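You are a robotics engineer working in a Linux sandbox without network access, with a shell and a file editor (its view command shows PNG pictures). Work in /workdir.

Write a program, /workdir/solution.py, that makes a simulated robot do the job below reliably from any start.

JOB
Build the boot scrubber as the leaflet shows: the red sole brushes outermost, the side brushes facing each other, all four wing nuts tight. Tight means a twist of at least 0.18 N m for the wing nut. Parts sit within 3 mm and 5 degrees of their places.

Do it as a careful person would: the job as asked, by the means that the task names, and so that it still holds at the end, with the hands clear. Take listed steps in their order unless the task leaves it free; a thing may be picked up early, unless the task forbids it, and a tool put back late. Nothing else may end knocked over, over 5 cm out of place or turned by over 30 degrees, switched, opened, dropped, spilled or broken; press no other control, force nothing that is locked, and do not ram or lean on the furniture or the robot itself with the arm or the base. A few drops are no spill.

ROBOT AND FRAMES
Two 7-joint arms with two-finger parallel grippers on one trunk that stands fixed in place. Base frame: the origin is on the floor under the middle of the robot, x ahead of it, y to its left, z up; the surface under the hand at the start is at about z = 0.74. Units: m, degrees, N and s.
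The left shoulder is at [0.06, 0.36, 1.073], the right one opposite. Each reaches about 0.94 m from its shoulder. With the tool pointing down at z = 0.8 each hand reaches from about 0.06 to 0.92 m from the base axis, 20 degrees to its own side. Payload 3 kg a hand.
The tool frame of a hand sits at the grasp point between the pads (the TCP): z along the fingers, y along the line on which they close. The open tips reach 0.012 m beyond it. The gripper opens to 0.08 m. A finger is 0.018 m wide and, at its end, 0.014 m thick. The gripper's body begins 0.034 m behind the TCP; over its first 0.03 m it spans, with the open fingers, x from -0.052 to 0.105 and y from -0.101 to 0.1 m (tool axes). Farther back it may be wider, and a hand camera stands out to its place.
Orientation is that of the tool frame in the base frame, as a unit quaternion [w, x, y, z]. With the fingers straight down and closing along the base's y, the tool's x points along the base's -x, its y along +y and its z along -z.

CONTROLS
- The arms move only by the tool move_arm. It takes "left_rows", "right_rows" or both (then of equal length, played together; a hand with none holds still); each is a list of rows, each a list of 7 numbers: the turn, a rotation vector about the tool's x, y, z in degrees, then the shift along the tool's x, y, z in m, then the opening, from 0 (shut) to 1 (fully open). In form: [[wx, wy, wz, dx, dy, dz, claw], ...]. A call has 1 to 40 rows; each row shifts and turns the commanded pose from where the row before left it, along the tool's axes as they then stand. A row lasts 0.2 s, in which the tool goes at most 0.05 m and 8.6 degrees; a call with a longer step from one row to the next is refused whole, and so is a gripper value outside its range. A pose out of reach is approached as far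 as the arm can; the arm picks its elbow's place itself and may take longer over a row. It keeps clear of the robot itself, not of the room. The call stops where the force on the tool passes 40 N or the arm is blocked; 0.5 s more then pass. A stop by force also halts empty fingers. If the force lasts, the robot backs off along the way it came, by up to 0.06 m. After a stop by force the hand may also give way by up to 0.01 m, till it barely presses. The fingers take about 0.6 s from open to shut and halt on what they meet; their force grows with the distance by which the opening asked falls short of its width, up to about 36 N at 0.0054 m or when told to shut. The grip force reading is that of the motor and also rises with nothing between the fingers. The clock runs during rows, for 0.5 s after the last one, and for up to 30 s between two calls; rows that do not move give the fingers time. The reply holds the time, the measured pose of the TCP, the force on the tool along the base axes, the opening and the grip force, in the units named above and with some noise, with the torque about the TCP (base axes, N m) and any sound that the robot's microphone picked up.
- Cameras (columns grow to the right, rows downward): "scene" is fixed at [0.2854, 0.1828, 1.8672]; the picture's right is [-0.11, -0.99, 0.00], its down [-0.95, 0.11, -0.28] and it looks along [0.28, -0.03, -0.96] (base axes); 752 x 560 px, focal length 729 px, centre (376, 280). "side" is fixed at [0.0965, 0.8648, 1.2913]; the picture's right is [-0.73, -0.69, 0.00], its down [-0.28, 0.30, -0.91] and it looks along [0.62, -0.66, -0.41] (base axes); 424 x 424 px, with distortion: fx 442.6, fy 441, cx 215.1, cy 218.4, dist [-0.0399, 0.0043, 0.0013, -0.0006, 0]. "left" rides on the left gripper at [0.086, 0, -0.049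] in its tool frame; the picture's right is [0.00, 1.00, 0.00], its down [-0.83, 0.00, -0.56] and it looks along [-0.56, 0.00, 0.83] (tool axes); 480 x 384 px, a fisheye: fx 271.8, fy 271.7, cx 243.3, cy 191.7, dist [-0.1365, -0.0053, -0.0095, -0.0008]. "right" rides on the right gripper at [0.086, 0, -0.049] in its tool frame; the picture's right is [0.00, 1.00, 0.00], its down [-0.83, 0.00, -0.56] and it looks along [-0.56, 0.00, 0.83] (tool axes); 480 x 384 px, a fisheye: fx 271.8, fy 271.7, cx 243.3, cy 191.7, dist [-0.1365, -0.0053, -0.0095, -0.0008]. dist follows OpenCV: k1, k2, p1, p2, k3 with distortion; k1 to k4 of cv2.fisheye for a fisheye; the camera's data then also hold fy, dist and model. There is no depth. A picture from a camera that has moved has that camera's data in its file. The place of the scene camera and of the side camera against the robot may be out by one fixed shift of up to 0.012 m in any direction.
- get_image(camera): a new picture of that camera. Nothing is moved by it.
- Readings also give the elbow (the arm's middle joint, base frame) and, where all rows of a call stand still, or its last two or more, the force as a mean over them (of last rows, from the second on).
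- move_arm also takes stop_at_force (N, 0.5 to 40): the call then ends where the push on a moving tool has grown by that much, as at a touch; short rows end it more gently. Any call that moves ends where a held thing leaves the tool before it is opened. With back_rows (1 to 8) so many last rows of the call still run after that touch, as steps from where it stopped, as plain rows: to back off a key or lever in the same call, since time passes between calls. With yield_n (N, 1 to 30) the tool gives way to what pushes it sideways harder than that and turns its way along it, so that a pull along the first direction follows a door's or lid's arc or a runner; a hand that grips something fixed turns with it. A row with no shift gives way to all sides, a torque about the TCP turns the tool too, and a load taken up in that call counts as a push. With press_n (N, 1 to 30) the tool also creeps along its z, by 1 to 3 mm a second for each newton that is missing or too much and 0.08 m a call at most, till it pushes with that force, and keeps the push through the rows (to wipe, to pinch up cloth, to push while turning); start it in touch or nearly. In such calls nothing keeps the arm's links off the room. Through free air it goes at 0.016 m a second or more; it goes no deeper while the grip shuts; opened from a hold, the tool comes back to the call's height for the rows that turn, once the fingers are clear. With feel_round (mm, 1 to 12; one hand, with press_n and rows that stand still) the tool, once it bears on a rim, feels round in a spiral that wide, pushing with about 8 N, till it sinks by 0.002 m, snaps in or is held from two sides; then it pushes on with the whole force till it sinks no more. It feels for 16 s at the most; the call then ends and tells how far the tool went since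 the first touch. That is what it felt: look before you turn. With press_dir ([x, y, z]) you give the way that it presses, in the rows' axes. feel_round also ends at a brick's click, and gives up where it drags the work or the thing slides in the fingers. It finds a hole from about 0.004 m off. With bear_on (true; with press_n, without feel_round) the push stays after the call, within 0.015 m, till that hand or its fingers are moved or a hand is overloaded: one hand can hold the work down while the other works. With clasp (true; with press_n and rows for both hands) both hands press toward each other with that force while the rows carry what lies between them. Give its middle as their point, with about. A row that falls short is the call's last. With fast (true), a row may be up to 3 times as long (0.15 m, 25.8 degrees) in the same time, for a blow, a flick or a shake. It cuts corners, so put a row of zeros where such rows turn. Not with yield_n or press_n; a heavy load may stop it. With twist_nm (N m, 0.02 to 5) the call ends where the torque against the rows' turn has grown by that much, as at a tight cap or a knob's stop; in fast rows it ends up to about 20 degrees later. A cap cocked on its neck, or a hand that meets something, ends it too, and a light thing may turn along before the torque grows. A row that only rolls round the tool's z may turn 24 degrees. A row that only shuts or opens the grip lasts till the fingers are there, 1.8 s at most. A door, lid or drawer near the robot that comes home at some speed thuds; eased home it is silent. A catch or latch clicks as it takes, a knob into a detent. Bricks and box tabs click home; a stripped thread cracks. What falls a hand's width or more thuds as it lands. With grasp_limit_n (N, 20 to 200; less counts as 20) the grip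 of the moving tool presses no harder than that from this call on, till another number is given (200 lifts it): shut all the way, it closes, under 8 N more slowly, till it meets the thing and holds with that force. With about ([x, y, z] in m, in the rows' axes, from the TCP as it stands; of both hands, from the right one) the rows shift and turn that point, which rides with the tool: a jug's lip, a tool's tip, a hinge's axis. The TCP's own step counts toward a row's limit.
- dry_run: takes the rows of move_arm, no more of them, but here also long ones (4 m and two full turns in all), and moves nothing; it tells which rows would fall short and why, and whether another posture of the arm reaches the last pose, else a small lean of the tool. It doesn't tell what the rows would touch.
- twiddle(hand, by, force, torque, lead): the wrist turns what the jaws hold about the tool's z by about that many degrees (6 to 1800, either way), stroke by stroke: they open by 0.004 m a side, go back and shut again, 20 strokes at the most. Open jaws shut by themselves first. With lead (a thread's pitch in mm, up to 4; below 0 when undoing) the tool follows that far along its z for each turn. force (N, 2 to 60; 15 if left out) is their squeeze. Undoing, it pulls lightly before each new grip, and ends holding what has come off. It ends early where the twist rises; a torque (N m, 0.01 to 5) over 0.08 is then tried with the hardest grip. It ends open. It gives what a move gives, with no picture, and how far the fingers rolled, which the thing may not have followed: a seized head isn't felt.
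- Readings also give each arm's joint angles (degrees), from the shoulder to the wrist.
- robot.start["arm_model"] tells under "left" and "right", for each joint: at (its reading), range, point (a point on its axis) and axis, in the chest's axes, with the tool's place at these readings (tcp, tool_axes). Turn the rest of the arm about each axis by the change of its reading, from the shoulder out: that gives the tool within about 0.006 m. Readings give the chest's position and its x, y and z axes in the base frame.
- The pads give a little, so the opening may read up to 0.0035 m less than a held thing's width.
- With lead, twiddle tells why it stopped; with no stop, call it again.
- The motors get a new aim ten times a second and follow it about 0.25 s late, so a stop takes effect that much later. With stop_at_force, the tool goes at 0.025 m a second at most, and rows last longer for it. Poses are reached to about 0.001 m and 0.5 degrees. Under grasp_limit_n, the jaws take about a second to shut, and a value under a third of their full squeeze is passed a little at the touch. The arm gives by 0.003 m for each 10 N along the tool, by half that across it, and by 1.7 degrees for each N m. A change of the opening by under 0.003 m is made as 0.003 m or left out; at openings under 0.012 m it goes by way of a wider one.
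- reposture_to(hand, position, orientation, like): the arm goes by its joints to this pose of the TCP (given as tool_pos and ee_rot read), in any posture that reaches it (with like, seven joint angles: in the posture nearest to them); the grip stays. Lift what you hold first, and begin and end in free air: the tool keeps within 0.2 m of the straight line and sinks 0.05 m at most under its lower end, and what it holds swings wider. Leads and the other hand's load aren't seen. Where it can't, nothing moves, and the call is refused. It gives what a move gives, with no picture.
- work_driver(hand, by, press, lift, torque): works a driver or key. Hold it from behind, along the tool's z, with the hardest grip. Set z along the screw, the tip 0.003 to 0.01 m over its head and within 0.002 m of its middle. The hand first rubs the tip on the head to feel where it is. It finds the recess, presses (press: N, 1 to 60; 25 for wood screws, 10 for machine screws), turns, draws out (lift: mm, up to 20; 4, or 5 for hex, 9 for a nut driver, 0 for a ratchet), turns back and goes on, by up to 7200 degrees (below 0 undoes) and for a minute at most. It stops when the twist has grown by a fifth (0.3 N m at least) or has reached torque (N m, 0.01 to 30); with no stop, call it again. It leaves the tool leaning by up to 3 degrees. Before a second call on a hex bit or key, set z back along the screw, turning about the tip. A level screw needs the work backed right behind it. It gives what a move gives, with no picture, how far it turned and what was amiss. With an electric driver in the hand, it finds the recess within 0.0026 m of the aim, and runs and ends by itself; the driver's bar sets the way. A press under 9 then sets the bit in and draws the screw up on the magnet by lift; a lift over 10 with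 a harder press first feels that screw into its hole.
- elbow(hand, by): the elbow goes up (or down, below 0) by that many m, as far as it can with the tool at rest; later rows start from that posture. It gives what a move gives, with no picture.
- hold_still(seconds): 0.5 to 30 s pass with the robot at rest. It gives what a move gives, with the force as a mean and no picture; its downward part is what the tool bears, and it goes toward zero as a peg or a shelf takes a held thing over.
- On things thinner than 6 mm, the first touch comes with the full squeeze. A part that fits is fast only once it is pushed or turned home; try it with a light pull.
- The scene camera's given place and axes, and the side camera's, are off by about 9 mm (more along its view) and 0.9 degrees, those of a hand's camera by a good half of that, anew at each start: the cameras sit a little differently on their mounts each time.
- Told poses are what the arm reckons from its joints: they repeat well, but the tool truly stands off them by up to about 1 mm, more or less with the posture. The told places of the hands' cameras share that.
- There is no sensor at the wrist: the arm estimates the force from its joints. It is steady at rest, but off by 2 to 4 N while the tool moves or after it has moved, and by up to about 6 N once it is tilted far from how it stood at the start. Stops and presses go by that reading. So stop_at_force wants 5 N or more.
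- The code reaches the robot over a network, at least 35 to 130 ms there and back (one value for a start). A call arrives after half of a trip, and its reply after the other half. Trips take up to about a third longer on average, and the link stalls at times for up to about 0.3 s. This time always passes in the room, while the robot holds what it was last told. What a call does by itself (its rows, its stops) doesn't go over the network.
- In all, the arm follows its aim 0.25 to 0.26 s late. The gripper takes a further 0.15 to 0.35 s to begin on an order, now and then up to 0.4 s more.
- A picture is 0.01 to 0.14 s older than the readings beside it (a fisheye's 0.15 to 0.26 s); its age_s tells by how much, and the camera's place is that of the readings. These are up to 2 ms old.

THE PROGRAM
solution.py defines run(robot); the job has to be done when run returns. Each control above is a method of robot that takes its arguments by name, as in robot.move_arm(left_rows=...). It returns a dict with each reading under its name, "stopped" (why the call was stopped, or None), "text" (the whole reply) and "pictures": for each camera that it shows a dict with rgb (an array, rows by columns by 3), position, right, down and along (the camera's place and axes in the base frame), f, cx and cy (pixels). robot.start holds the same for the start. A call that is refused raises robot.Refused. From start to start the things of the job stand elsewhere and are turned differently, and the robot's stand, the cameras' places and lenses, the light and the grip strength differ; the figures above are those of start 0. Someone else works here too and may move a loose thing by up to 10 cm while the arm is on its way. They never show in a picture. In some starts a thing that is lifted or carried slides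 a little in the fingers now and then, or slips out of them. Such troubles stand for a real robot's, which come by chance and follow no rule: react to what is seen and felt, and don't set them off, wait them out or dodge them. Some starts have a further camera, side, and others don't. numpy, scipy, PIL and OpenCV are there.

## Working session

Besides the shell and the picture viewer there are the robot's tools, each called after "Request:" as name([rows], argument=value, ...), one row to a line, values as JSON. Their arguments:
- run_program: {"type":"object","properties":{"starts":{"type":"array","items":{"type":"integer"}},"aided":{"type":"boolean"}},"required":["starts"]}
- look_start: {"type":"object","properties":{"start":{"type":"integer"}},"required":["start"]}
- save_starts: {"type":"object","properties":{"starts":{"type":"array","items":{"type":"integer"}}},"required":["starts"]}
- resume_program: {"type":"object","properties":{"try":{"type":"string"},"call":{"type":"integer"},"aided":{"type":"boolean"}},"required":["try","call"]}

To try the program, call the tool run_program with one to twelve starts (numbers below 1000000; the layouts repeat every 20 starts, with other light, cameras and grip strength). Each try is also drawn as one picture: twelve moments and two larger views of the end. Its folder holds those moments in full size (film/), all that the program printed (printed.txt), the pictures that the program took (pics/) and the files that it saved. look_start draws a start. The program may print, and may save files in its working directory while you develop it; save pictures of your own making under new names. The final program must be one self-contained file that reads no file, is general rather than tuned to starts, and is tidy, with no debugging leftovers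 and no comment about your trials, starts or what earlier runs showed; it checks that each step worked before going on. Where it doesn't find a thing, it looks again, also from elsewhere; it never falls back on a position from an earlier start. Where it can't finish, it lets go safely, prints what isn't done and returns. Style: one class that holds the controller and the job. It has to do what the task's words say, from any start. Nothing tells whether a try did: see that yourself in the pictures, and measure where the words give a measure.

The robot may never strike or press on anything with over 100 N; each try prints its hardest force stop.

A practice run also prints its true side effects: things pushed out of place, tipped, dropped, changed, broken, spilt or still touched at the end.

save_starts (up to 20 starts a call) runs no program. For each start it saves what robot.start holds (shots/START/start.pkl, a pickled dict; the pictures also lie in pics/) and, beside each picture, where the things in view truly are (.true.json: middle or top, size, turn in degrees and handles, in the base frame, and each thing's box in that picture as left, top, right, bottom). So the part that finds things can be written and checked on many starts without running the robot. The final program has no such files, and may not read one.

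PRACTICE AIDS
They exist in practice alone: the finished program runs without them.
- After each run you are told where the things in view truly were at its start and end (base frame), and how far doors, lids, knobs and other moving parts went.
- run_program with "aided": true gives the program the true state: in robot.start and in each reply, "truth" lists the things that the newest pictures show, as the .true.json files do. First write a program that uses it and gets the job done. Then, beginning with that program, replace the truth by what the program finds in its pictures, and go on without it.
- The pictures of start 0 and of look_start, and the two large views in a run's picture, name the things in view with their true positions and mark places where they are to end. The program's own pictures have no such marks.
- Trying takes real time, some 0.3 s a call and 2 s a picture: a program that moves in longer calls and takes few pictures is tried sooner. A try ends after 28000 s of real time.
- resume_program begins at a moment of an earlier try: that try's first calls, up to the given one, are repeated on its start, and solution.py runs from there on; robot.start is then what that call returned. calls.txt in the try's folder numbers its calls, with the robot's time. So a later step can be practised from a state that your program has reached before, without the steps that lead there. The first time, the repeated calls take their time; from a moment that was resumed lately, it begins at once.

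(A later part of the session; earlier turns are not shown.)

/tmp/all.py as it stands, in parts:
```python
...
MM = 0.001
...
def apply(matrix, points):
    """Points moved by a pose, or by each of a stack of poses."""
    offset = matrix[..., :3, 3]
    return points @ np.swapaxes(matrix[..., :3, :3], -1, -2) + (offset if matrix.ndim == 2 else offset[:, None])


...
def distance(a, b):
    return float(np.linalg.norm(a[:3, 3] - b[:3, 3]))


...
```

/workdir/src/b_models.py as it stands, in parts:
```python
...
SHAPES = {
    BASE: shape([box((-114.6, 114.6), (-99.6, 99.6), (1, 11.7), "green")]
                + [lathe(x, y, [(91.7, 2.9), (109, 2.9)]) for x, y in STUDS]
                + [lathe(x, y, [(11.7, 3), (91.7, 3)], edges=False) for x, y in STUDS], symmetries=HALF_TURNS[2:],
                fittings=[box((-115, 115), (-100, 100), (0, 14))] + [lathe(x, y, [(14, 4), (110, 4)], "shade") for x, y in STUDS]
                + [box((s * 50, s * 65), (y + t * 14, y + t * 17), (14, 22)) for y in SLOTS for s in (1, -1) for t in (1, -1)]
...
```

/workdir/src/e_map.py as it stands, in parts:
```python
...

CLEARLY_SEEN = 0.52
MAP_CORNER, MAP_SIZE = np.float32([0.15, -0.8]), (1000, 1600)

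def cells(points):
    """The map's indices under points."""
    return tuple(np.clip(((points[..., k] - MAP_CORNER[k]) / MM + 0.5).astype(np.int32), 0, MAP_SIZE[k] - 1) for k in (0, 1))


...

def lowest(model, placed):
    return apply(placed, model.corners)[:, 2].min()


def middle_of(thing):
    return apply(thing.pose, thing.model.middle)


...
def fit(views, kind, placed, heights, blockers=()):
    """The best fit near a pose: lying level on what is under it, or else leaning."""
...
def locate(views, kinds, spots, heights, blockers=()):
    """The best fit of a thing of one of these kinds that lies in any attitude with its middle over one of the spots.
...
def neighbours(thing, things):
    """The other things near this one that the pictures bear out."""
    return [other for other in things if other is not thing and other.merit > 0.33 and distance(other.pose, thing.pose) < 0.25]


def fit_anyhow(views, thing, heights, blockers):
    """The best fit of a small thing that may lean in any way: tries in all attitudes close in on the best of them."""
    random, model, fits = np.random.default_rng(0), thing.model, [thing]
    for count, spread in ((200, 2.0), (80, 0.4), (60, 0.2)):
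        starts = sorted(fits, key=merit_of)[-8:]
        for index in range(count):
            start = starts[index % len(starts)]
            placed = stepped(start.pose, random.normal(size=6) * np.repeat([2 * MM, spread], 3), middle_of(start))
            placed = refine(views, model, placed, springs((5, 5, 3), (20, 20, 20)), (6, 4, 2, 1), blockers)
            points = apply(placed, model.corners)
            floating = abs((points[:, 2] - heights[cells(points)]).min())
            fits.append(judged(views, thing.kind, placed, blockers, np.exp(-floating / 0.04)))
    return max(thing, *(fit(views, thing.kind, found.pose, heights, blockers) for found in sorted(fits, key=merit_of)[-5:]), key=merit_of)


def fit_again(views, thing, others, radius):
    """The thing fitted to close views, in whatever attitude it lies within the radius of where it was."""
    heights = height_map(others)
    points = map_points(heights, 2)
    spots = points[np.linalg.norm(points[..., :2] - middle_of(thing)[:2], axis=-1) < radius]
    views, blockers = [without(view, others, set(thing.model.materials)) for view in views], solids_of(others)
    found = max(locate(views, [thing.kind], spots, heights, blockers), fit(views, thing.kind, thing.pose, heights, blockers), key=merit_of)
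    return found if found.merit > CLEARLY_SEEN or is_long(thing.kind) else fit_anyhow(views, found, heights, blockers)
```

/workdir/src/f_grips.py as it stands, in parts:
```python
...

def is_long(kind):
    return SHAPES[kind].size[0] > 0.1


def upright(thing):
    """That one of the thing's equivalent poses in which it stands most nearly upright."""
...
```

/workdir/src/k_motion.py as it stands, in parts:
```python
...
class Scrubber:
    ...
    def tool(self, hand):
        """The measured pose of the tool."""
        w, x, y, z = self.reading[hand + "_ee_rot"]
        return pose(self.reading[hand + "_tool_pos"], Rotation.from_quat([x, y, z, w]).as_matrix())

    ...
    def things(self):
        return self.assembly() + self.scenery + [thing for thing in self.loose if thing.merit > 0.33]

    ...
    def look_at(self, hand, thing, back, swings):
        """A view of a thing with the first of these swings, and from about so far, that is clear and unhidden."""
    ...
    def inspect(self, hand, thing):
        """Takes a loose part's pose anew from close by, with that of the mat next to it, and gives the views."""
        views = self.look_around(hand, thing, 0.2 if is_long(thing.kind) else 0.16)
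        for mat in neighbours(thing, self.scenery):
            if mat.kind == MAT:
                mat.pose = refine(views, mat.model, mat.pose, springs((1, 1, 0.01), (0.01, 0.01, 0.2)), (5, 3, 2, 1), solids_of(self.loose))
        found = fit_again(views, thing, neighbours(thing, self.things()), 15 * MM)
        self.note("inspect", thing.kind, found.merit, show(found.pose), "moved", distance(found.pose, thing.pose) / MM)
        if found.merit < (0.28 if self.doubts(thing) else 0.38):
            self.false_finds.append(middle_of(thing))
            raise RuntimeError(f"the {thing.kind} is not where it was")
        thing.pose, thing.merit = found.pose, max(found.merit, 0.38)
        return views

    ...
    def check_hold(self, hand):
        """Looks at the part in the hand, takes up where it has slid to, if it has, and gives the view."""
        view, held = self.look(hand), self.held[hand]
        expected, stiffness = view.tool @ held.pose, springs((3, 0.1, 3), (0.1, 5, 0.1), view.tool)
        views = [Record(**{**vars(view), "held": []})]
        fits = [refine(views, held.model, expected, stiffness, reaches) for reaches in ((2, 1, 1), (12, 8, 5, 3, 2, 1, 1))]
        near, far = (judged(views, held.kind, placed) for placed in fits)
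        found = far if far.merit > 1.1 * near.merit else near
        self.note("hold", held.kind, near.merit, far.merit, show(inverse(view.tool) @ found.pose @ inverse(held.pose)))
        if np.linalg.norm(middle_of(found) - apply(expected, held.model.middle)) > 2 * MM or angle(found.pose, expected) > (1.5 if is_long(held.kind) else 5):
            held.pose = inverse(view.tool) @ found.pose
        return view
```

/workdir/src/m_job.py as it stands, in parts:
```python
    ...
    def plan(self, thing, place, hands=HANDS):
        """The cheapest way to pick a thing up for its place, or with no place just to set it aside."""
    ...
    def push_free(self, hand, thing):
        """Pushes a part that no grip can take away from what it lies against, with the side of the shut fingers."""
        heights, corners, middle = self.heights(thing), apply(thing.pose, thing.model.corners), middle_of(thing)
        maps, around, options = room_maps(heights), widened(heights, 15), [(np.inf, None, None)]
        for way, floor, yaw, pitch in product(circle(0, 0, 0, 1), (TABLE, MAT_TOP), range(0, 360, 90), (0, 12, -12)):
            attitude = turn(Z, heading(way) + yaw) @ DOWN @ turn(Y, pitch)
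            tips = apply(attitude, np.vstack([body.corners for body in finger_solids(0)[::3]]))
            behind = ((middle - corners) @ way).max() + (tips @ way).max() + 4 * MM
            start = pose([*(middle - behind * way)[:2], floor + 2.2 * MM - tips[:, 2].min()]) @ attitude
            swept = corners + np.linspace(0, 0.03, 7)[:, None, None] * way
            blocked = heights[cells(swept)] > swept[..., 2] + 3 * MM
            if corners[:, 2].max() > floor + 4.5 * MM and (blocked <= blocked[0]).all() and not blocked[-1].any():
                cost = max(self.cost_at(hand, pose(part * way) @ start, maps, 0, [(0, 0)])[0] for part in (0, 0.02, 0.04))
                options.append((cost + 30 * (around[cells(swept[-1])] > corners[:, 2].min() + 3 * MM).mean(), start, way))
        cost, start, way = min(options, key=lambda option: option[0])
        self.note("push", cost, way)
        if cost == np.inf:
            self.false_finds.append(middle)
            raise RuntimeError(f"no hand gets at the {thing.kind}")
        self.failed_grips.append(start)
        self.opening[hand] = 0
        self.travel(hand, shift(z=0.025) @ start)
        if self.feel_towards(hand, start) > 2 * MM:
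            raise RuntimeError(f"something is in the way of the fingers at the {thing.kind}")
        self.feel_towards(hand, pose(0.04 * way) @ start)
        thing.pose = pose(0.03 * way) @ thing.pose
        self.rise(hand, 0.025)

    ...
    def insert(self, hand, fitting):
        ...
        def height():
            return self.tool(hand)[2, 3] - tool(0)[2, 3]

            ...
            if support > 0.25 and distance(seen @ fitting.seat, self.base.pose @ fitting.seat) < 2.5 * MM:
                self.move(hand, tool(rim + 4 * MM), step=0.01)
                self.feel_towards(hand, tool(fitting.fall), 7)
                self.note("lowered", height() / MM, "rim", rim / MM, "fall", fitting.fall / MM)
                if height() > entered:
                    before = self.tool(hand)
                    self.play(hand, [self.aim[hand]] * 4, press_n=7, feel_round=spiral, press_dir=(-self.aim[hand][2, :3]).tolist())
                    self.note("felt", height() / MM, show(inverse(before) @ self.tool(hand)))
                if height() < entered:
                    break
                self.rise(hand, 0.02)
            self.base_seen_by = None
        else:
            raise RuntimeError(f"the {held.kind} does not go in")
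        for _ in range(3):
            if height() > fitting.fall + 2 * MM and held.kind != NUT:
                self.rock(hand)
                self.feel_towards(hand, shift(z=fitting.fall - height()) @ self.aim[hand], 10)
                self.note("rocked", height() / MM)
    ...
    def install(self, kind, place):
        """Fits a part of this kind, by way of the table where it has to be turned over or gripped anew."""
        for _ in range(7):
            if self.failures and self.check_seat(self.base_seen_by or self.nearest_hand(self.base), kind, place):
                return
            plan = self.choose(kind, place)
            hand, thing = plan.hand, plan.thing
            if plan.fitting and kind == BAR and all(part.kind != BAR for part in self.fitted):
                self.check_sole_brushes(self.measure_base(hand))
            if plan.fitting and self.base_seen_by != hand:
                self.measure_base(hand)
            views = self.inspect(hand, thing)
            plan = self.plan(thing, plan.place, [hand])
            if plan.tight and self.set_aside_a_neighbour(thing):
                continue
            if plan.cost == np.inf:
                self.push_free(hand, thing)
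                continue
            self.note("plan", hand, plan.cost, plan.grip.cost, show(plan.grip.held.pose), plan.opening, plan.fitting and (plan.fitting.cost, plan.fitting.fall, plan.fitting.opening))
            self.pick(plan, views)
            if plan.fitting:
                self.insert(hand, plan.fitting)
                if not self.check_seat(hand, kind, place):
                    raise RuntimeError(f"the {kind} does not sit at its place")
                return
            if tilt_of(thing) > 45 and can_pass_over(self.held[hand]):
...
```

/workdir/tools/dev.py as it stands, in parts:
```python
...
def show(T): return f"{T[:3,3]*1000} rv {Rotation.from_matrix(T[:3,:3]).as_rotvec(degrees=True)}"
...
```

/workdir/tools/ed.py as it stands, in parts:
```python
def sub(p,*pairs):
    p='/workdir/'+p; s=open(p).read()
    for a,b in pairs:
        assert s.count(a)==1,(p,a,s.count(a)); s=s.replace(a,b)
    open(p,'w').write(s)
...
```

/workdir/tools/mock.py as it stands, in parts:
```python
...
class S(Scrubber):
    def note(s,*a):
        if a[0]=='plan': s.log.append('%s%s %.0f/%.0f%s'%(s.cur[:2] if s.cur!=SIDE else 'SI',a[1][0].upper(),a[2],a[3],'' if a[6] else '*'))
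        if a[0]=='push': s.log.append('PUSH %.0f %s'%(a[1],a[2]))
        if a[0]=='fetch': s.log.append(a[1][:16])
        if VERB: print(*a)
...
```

```bash
cd /workdir/runs && grep -H -A7 "hold wing nut 0.[234]" 01[35]_*/out.txt | grep -v "hover\| base " | cut -c1-150 | head -50; grep -A6 "^788 " 015_start9/calls2.txt | cut -c1-200
```

```text
013_start3/out.txt:1263 c593 p165 hold wing nut 0.356 0.477 [ 0.9 -0.   2. ][-0.   2.7 -0. ]
013_start3/out.txt-1266 c595 p165 lowered 14.5 rim 14.0 fall 4.0
013_start3/out.txt-1271 c596 p165 felt 6.0 [2.1 1.3 8.4][ 0.1 -0.1 -0.6]
013_start3/out.txt-1271 c596 p165 let go at 6.0
013_start3/out.txt-1280 c602 p167 sight wing nut (0.71, '[-0.1  0.4  0.3][0.1 0.2 0.3]') (0.64, '[-0.1  0.4  0.3][0.1 0.2 0.3]')
013_start3/out.txt-1280 c602 p167 ====== wing nut 14 cpu 154
--
015_start17/out.txt:673 c376 p104 hold wing nut 0.462 0.567 [0.2 0.  2.9][0.  9.2 0. ]
015_start17/out.txt-676 c378 p104 lowered 14.772 rim 14.0 fall 4.0
015_start17/out.txt-681 c379 p104 felt 5.672 [1.4 1.2 9. ][ 0.1 -0.4 -0.5]
015_start17/out.txt-681 c379 p104 let go at 5.672
015_start17/out.txt-693 c385 p106 sight wing nut (0.58, '[0. 0. 0.][0. 0. 0.]') (0.58, '[-0.1  0.   0. ][-0.   0.   0.6]')
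015_start17/out.txt-693 c385 p106 ====== wing nut 13 cpu 64
--
015_start17/out.txt:1495 c657 p146 hold wing nut 0.264 0.231 [ 1.5 -0.  -1.1][-0.   0.1 -0. ]
015_start17/out.txt-1498 c659 p146 lowered 12.496 rim 14.0 fall 4.0
015_start17/out.txt-1516 c660 p146 felt 11.796 [0.2 0.2 0.7][0.  0.1 1.2]
015_start17/out.txt-1528 c667 p149 hold wing nut 0.177 0.232 [ 0.8 -0.   0.5][-0.   2.9  0. ]
015_start17/out.txt-1531 c669 p149 lowered 15.991 rim 14.0 fall 4.0
--
015_start9/out.txt:1028 c577 p175 hold wing nut 0.304 0.33 [ 0.1 -0.  -0.5][-0.  -2.1 -0. ]
015_start9/out.txt-1031 c579 p175 lowered 13.514 rim 14.0 fall 4.0
015_start9/out.txt-1039 c580 p175 felt 5.214 [ 2.5 -0.9  8.3][0.1 0.1 0. ]
015_start9/out.txt-1039 c580 p175 let go at 5.214
015_start9/out.txt-1057 c589 p177 sight wing nut (0.63, '[0. 0. 0.][0. 0. 0.]') (0.61, '[-0.2  0.1  0. ][  -0.     0.  -171.5]')
015_start9/out.txt-1057 c589 p177 ====== wing nut 13 cpu 99
--
015_start9/out.txt:1238 c653 p183 hold wing nut 0.351 0.336 [-0.1 -0.   0.2][-0.   0.5 -0. ]
015_start9/out.txt-1241 c655 p183 lowered 13.899 rim 14.0 fall 4.0
015_start9/out.txt-1250 c656 p183 felt 4.299 [ 3.7 -1.2  9.6][0.2 0.2 0.3]
015_start9/out.txt-1250 c656 p183 let go at 4.299
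015_start9/out.txt-1261 c662 p185 sight wing nut (0.53, '[0. 0. 0.][0. 0. 0.]') (0.47, '[-0.1  0.9 -0. ][  -0.     0.  -163.5]')
015_start9/out.txt-1261 c662 p185 ====== wing nut 14 cpu 102
--
015_start9/out.txt:1424 c723 p191 hold wing nut 0.336 0.316 [-0.2 -0.   0.4][-0.  -0.8 -0. ]
015_start9/out.txt-1427 c725 p191 lowered 13.832 rim 14.0 fall 4.0
015_start9/out.txt-1431 c726 p191 felt 5.332 [1.8 0.1 8.5][0. 0. 0.]
015_start9/out.txt-1431 c726 p191 let go at 5.332
015_start9/out.txt-1443 c732 p193 sight wing nut (0.6, '[0. 0. 0.][0. 0. 0.]') (0.54, '[-0.1  0.   0. ][ -0.   -0.  -10.4]')
015_start9/out.txt-1443 c732 p193 ====== wing nut 15 cpu 105
788 pic right #197 pick
789 1612.3 move_arm r 9 {'stop_at_force': 8} [0.6706, -0.3136, 0.7715] w 0.05 0.0 F [-1.0, 1.1, -0.5] T [-0.39, -0.07, 0.07]  
790 1614.0 move_arm r 1  [0.6706, -0.3136, 0.7714] w 0.0 18.0 F [-0.6, -0.2, -0.5] T [-0.23, 0.0, 0.05]  
791 1615.2 move_arm r 1  [0.6706, -0.3136, 0.7715] w 0.0101 0.0 F [-0.7, -0.2, -0.5] T [-0.23, -0.02, 0.05]  
792 1616.0 move_arm l 1  [0.3302, 0.4995, 1.05] w 0.08 0.1 F [-0.2, -0.5, -2.9] T [-0.17, 0.14, -0.09]  
793 1616.9 move_arm l 2 {'stop_at_force': 20} [0.3305, 0.4994, 1.0552] w 0.08 0.0 F [0.0, 1.2, -3.2] T [-0.25, 0.08, -0.22]  
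794 1618.1 move_arm r 1  [0.6706, -0.3136, 0.7715] w 0.016 0.0 F [-0.7, -0.2, -0.5] T [-0.22, 0.0, 0.03]  
```

```bash
cd /workdir && python - <<'P'
exec(open('/workdir/tools/ed.py').read())
sub('src/e_map.py',('''    found = max(locate(views, [thing.kind], spots, heights, blockers), fit(views, thing.kind, thing.pose, heights, blockers), key=merit_of)
    return found if found.merit > CLEARLY_SEEN or is_long(thing.kind) else fit_anyhow(views, found, heights, blockers)
''','''    found = max(locate(views, [thing.kind], spots, heights, blockers), fit(views, thing.kind, thing.pose, heights, blockers), key=merit_of)
    return fit_anyhow(views, found, heights, blockers) if is_unclear(found) else found
'''),('''CLEARLY_SEEN = 0.52
''',''),('''def fit_anyhow(''','''def is_unclear(thing):
    """Whether a small part may lie otherwise than it seems to."""
    return thing.merit < 0.52 and not is_long(thing.kind)


def fit_anyhow('''),
('''def lowest(model''','''def is_long(kind):
    return SHAPES[kind].size[0] > 0.1


def lowest(model'''))
sub('src/f_grips.py',('''def is_long(kind):
    return SHAPES[kind].size[0] > 0.1


''',''))
sub('src/k_motion.py',('''        found = fit_again(views, thing, neighbours(thing, self.things()), 15 * MM)
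''','''        others = neighbours(thing, self.things())
        found = fit_again(views, thing, others, 15 * MM)
        if is_unclear(found):
            self.note("unclear", found.merit, show(found.pose))
            views += [self.look_at(hand, thing, 0.13, swings) for swings in ((40, 130, 20), (-70, -45, -100))]
            found = fit_again(views, found, others, 10 * MM)
'''),('''        if np.linalg.norm(middle_of(found) - apply(expected, held.model.middle)) > 2 * MM''','''        if found.merit < 0.32 and not is_long(held.kind):
            raise RuntimeError(f"the {held.kind} sits askew in the {hand} hand")
        if np.linalg.norm(middle_of(found) - apply(expected, held.model.middle)) > 2 * MM'''))
sub('src/m_job.py',('''                if height() < entered:
                    break
''','''                if height() < entered and distance(self.tool(hand), tool(height())) < 8 * MM:
                    break
'''),('''        for _ in range(7):
            if self.failures and''','''        for attempt in range(7):
            if self.failures and'''),('''            if plan.cost == np.inf:
                self.push_free(hand, thing)
''','''            if plan.cost == np.inf or is_unclear(thing) and attempt == 0 and self.failures % 3 == 2:
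                self.push_free(hand, thing)
'''),('''                options.append((cost + 30 * (around[cells(swept[-1])] > corners[:, 2].min() + 3 * MM).mean(), start, way))
''','''                cramped = (around[cells(swept[-1])] > corners[:, 2].min() + 3 * MM).mean()
                options.append((cost + 30 * cramped + 100 * (~self.table[cells(swept[-1])]).mean(), start, way))
'''),('''        """Pushes a part that no grip can take away from what it lies against, with the side of the shut fingers."""''','''        """Pushes a part that lies awkwardly away from what it lies against, with the side of the shut fingers."""'''))
P
cat tools/mock.py | head -70
```

```text
import sys; sys.path.insert(0,'/workdir/tools')
import dev
from dev import *
cv2.setNumThreads(1)
class Fake:
    Refused=ValueError
    def __init__(s,i):
        load(run_of(i)); s.start=dict(load.start); s.T={}; s.w={h:.08 for h in HANDS}; s.t=0; s.want=.02
        for h in HANDS:
            w,x,y,z=s.start[h+'_ee_rot']; s.T[h]=pose(s.start[h+'_tool_pos'],Rotation.from_quat([x,y,z,w]).as_matrix())
    def reply(s):
        r=dict(stopped=None,text='',clock=s.t)
        for h in HANDS:
            x,y,z,w=Rotation.from_matrix(s.T[h][:3,:3]).as_quat(); r[h+'_ee_rot']=[w,x,y,z]; r[h+'_tool_pos']=s.T[h][:3,3].copy(); r[h+'_width']=s.w[h]; r[h+'_joint angles']=[0]*7
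        r['fingers rolled']=100
        return r
    def move_arm(s,**k):
        for h in HANDS:
            rows=k.get(h+'_rows',[])
            assert len(rows)<=40
            for r in rows:
                assert np.linalg.norm(r[3:6])<=.05 and (np.linalg.norm(r[:3])<=8.6 or abs(r[2])<=24 and np.hypot(*r[:2])<1e-3),r
                s.T[h]=s.T[h]@nudge([*r[3:6],*np.radians(r[:3])]); s.t+=.2
                if r[6]>0: s.w[h]=r[6]*.08
                elif s.w[h]>s.want and len(rows)==1: s.w[h]=s.want
        s.t+=.6; return s.reply()
    def twiddle(s,**k): return dict(s.reply(),stopped='torque asked for',strokes=1)
    def dry_run(s,**k): return dict(text='ok')
class S(Scrubber):
    def note(s,*a):
        if a[0]=='plan': s.log.append('%s%s %.0f/%.0f%s'%(s.cur[:2] if s.cur!=SIDE else 'SI',a[1][0].upper(),a[2],a[3],'' if a[6] else '*'))
        if a[0]=='push': s.log.append('PUSH %.0f %s'%(a[1],a[2]))
        if a[0]=='fetch': s.log.append(a[1][:16])
        if VERB: print(*a)
    def look(s,hand): s.robot.t+=1; return Record(tool=s.tool(hand))
    def survey(s):
        if s.base: raise SystemError('resurvey')
        K=[thing_at(k,T,m) for k,T,m in pickle.load(open(f'v/found{s.i}.pkl','rb'))]
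        s.base=K[0]; s.scenery=[t for t in K[1:] if t.kind not in PLACES]; s.loose=[t for t in K if t.kind in PLACES]
        V=cviews(s.i); s.table=table_top(V); s.ground=cloth_heights(V,K,s.table); s.surveyed=True
    def measure_base(s,hand): s.base_seen_by=hand; return s.look_around(hand,s.base,.25)
    def inspect(s,hand,thing): s.cur=thing.kind; return s.look_around(hand,thing,.2 if is_long(thing.kind) else .16)
    def check_hold(s,hand): return s.look(hand)
    def close_on(s,hand,held,width,*a): s.robot.want=(width-.5)*MM; super().close_on(hand,held,width,*a)
    def sight_at(s,views,kind,seat): return thing_at(kind,seat)
    def set_aside_a_neighbour(s,t):
        r=super().set_aside_a_neighbour(t); s.log.append('ASIDE%d'%r); return r
    def pass_over(s,g): s.log.append('PASS'); super().pass_over(g)
    def choose(s,kind,place):
        if not any(t.kind==kind for t in s.loose): s.loose.append(thing_at(kind,shift(.45,-.45,TABLE))); s.log.append('ADD')
        return super().choose(kind,place)
dev.refine=lambda v,m,p,*a,**k:p
dev.judged=lambda v,k,p,*a:thing_at(k,p)
dev.edge_support=lambda *a:1
VERB=sys.argv[1]=='v'
if __name__=='__main__':
  for i in map(int,sys.argv[2:]):
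    r=Fake(i); s=S(r); s.i=i; s.log=[]; t0=time.process_time()
    try: s.build()
    except SystemError as e: print(e)
    print(i,'cpu %.0f sim %.0f'%(time.process_time()-t0,r.t),'|'.join(s.log),flush=True)
```

```bash
cd /workdir && ls -la src tools && wc src/*.py && ls runs | tail -20
```

```text
src:
total 116
drwxr-xr-x 2 agent agent  4096 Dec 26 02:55 .
drwxr-xr-x 9 agent agent  4096 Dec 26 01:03 ..
-rw-r--r-- 1 agent agent  8047 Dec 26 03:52 a_geom.py
-rw-r--r-- 1 agent agent  5549 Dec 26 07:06 b_models.py
-rw-r--r-- 1 agent agent  9115 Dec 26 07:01 c_vision.py
-rw-r--r-- 1 agent agent  7480 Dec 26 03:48 d_find.py
-rw-r--r-- 1 agent agent 15022 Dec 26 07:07 e_map.py
-rw-r--r-- 1 agent agent  7316 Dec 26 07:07 f_grips.py
-rw-r--r-- 1 agent agent 20405 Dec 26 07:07 k_motion.py
-rw-r--r-- 1 agent agent 26724 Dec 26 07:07 m_job.py

tools:
total 160
drwxr-xr-x 4 agent agent  4096 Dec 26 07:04 .
drwxr-xr-x 9 agent agent  4096 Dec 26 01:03 ..
drwxr-xr-x 2 agent agent  4096 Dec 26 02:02 __pycache__
-rw-r--r-- 1 agent agent  3171 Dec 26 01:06 ba.py
-rw-r--r-- 1 agent agent  3276 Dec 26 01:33 calfit.py
-rw-r--r-- 1 agent agent  3547 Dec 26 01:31 calfit2.py
-rw-r--r-- 1 agent agent  2242 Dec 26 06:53 calib20.py
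-rw-r--r-- 1 agent agent  1000 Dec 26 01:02 cam0.py
-rw-r--r-- 1 agent agent  1579 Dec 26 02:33 close20.py
-rw-r--r-- 1 agent agent  1974 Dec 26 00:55 ctl0.py
-rw-r--r-- 1 agent agent  6292 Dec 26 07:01 dev.py
-rw-r--r-- 1 agent agent  1618 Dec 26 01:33 dev_old.py
-rw-r--r-- 1 agent agent   340 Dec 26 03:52 ed.py
-rw-r--r-- 1 agent agent 10344 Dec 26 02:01 exp10.py
-rw-r--r-- 1 agent agent   883 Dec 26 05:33 find20.py
-rw-r--r-- 1 agent agent  2904 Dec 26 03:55 harness.py
-rw-r--r-- 1 agent agent   376 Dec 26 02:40 mk.sh
-rw-r--r-- 1 agent agent  3305 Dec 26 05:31 mock.py
-rw-r--r-- 1 agent agent  1050 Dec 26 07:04 nutset.py
-rw-r--r-- 1 agent agent  3991 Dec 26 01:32 partfit.py
-rw-r--r-- 1 agent agent  1953 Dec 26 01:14 rec.py
-rw-r--r-- 1 agent agent  1432 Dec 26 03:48 reinspect.py
-rw-r--r-- 1 agent agent  1512 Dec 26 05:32 replan.py
-rw-r--r-- 1 agent agent  3312 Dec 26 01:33 shapefit.py
drwxr-xr-x 2 agent agent  4096 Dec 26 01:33 src_old
-rw-r--r-- 1 agent agent  1556 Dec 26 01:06 t1.py
-rw-r--r-- 1 agent agent  1148 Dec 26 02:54 t10.py
-rw-r--r-- 1 agent agent  1029 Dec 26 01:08 t2.py
-rw-r--r-- 1 agent agent   913 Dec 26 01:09 t3.py
-rw-r--r-- 1 agent agent  1288 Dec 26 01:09 t4.py
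-rw-r--r-- 1 agent agent   462 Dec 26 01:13 t5.py
-rw-r--r-- 1 agent agent  1068 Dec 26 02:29 t6.py
-rw-r--r-- 1 agent agent   857 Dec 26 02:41 t7.py
-rw-r--r-- 1 agent agent   579 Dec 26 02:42 t8.py
-rw-r--r-- 1 agent agent  1057 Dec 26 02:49 t9.py
-rw-r--r-- 1 agent agent   278 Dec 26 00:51 tr.py
-rw-r--r-- 1 agent agent  1052 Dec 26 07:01 zoom.py
  187   992  8047 src/a_geom.py
  101   903  5549 src/b_models.py
  171  1148  9115 src/c_vision.py
  130   987  7480 src/d_find.py
  281  1819 15022 src/e_map.py
  139  1038  7316 src/f_grips.py
  361  2403 20405 src/k_motion.py
  455  2929 26724 src/m_job.py
 1825 12219 99658 total
012_start2
013_start1
013_start16
013_start17
013_start19
013_start3
013_start4
013_start5
013_start6
013_start7
013_start8
014_start6
015_start1
015_start13
015_start17
015_start19
015_start3
015_start6
015_start8
015_start9
```

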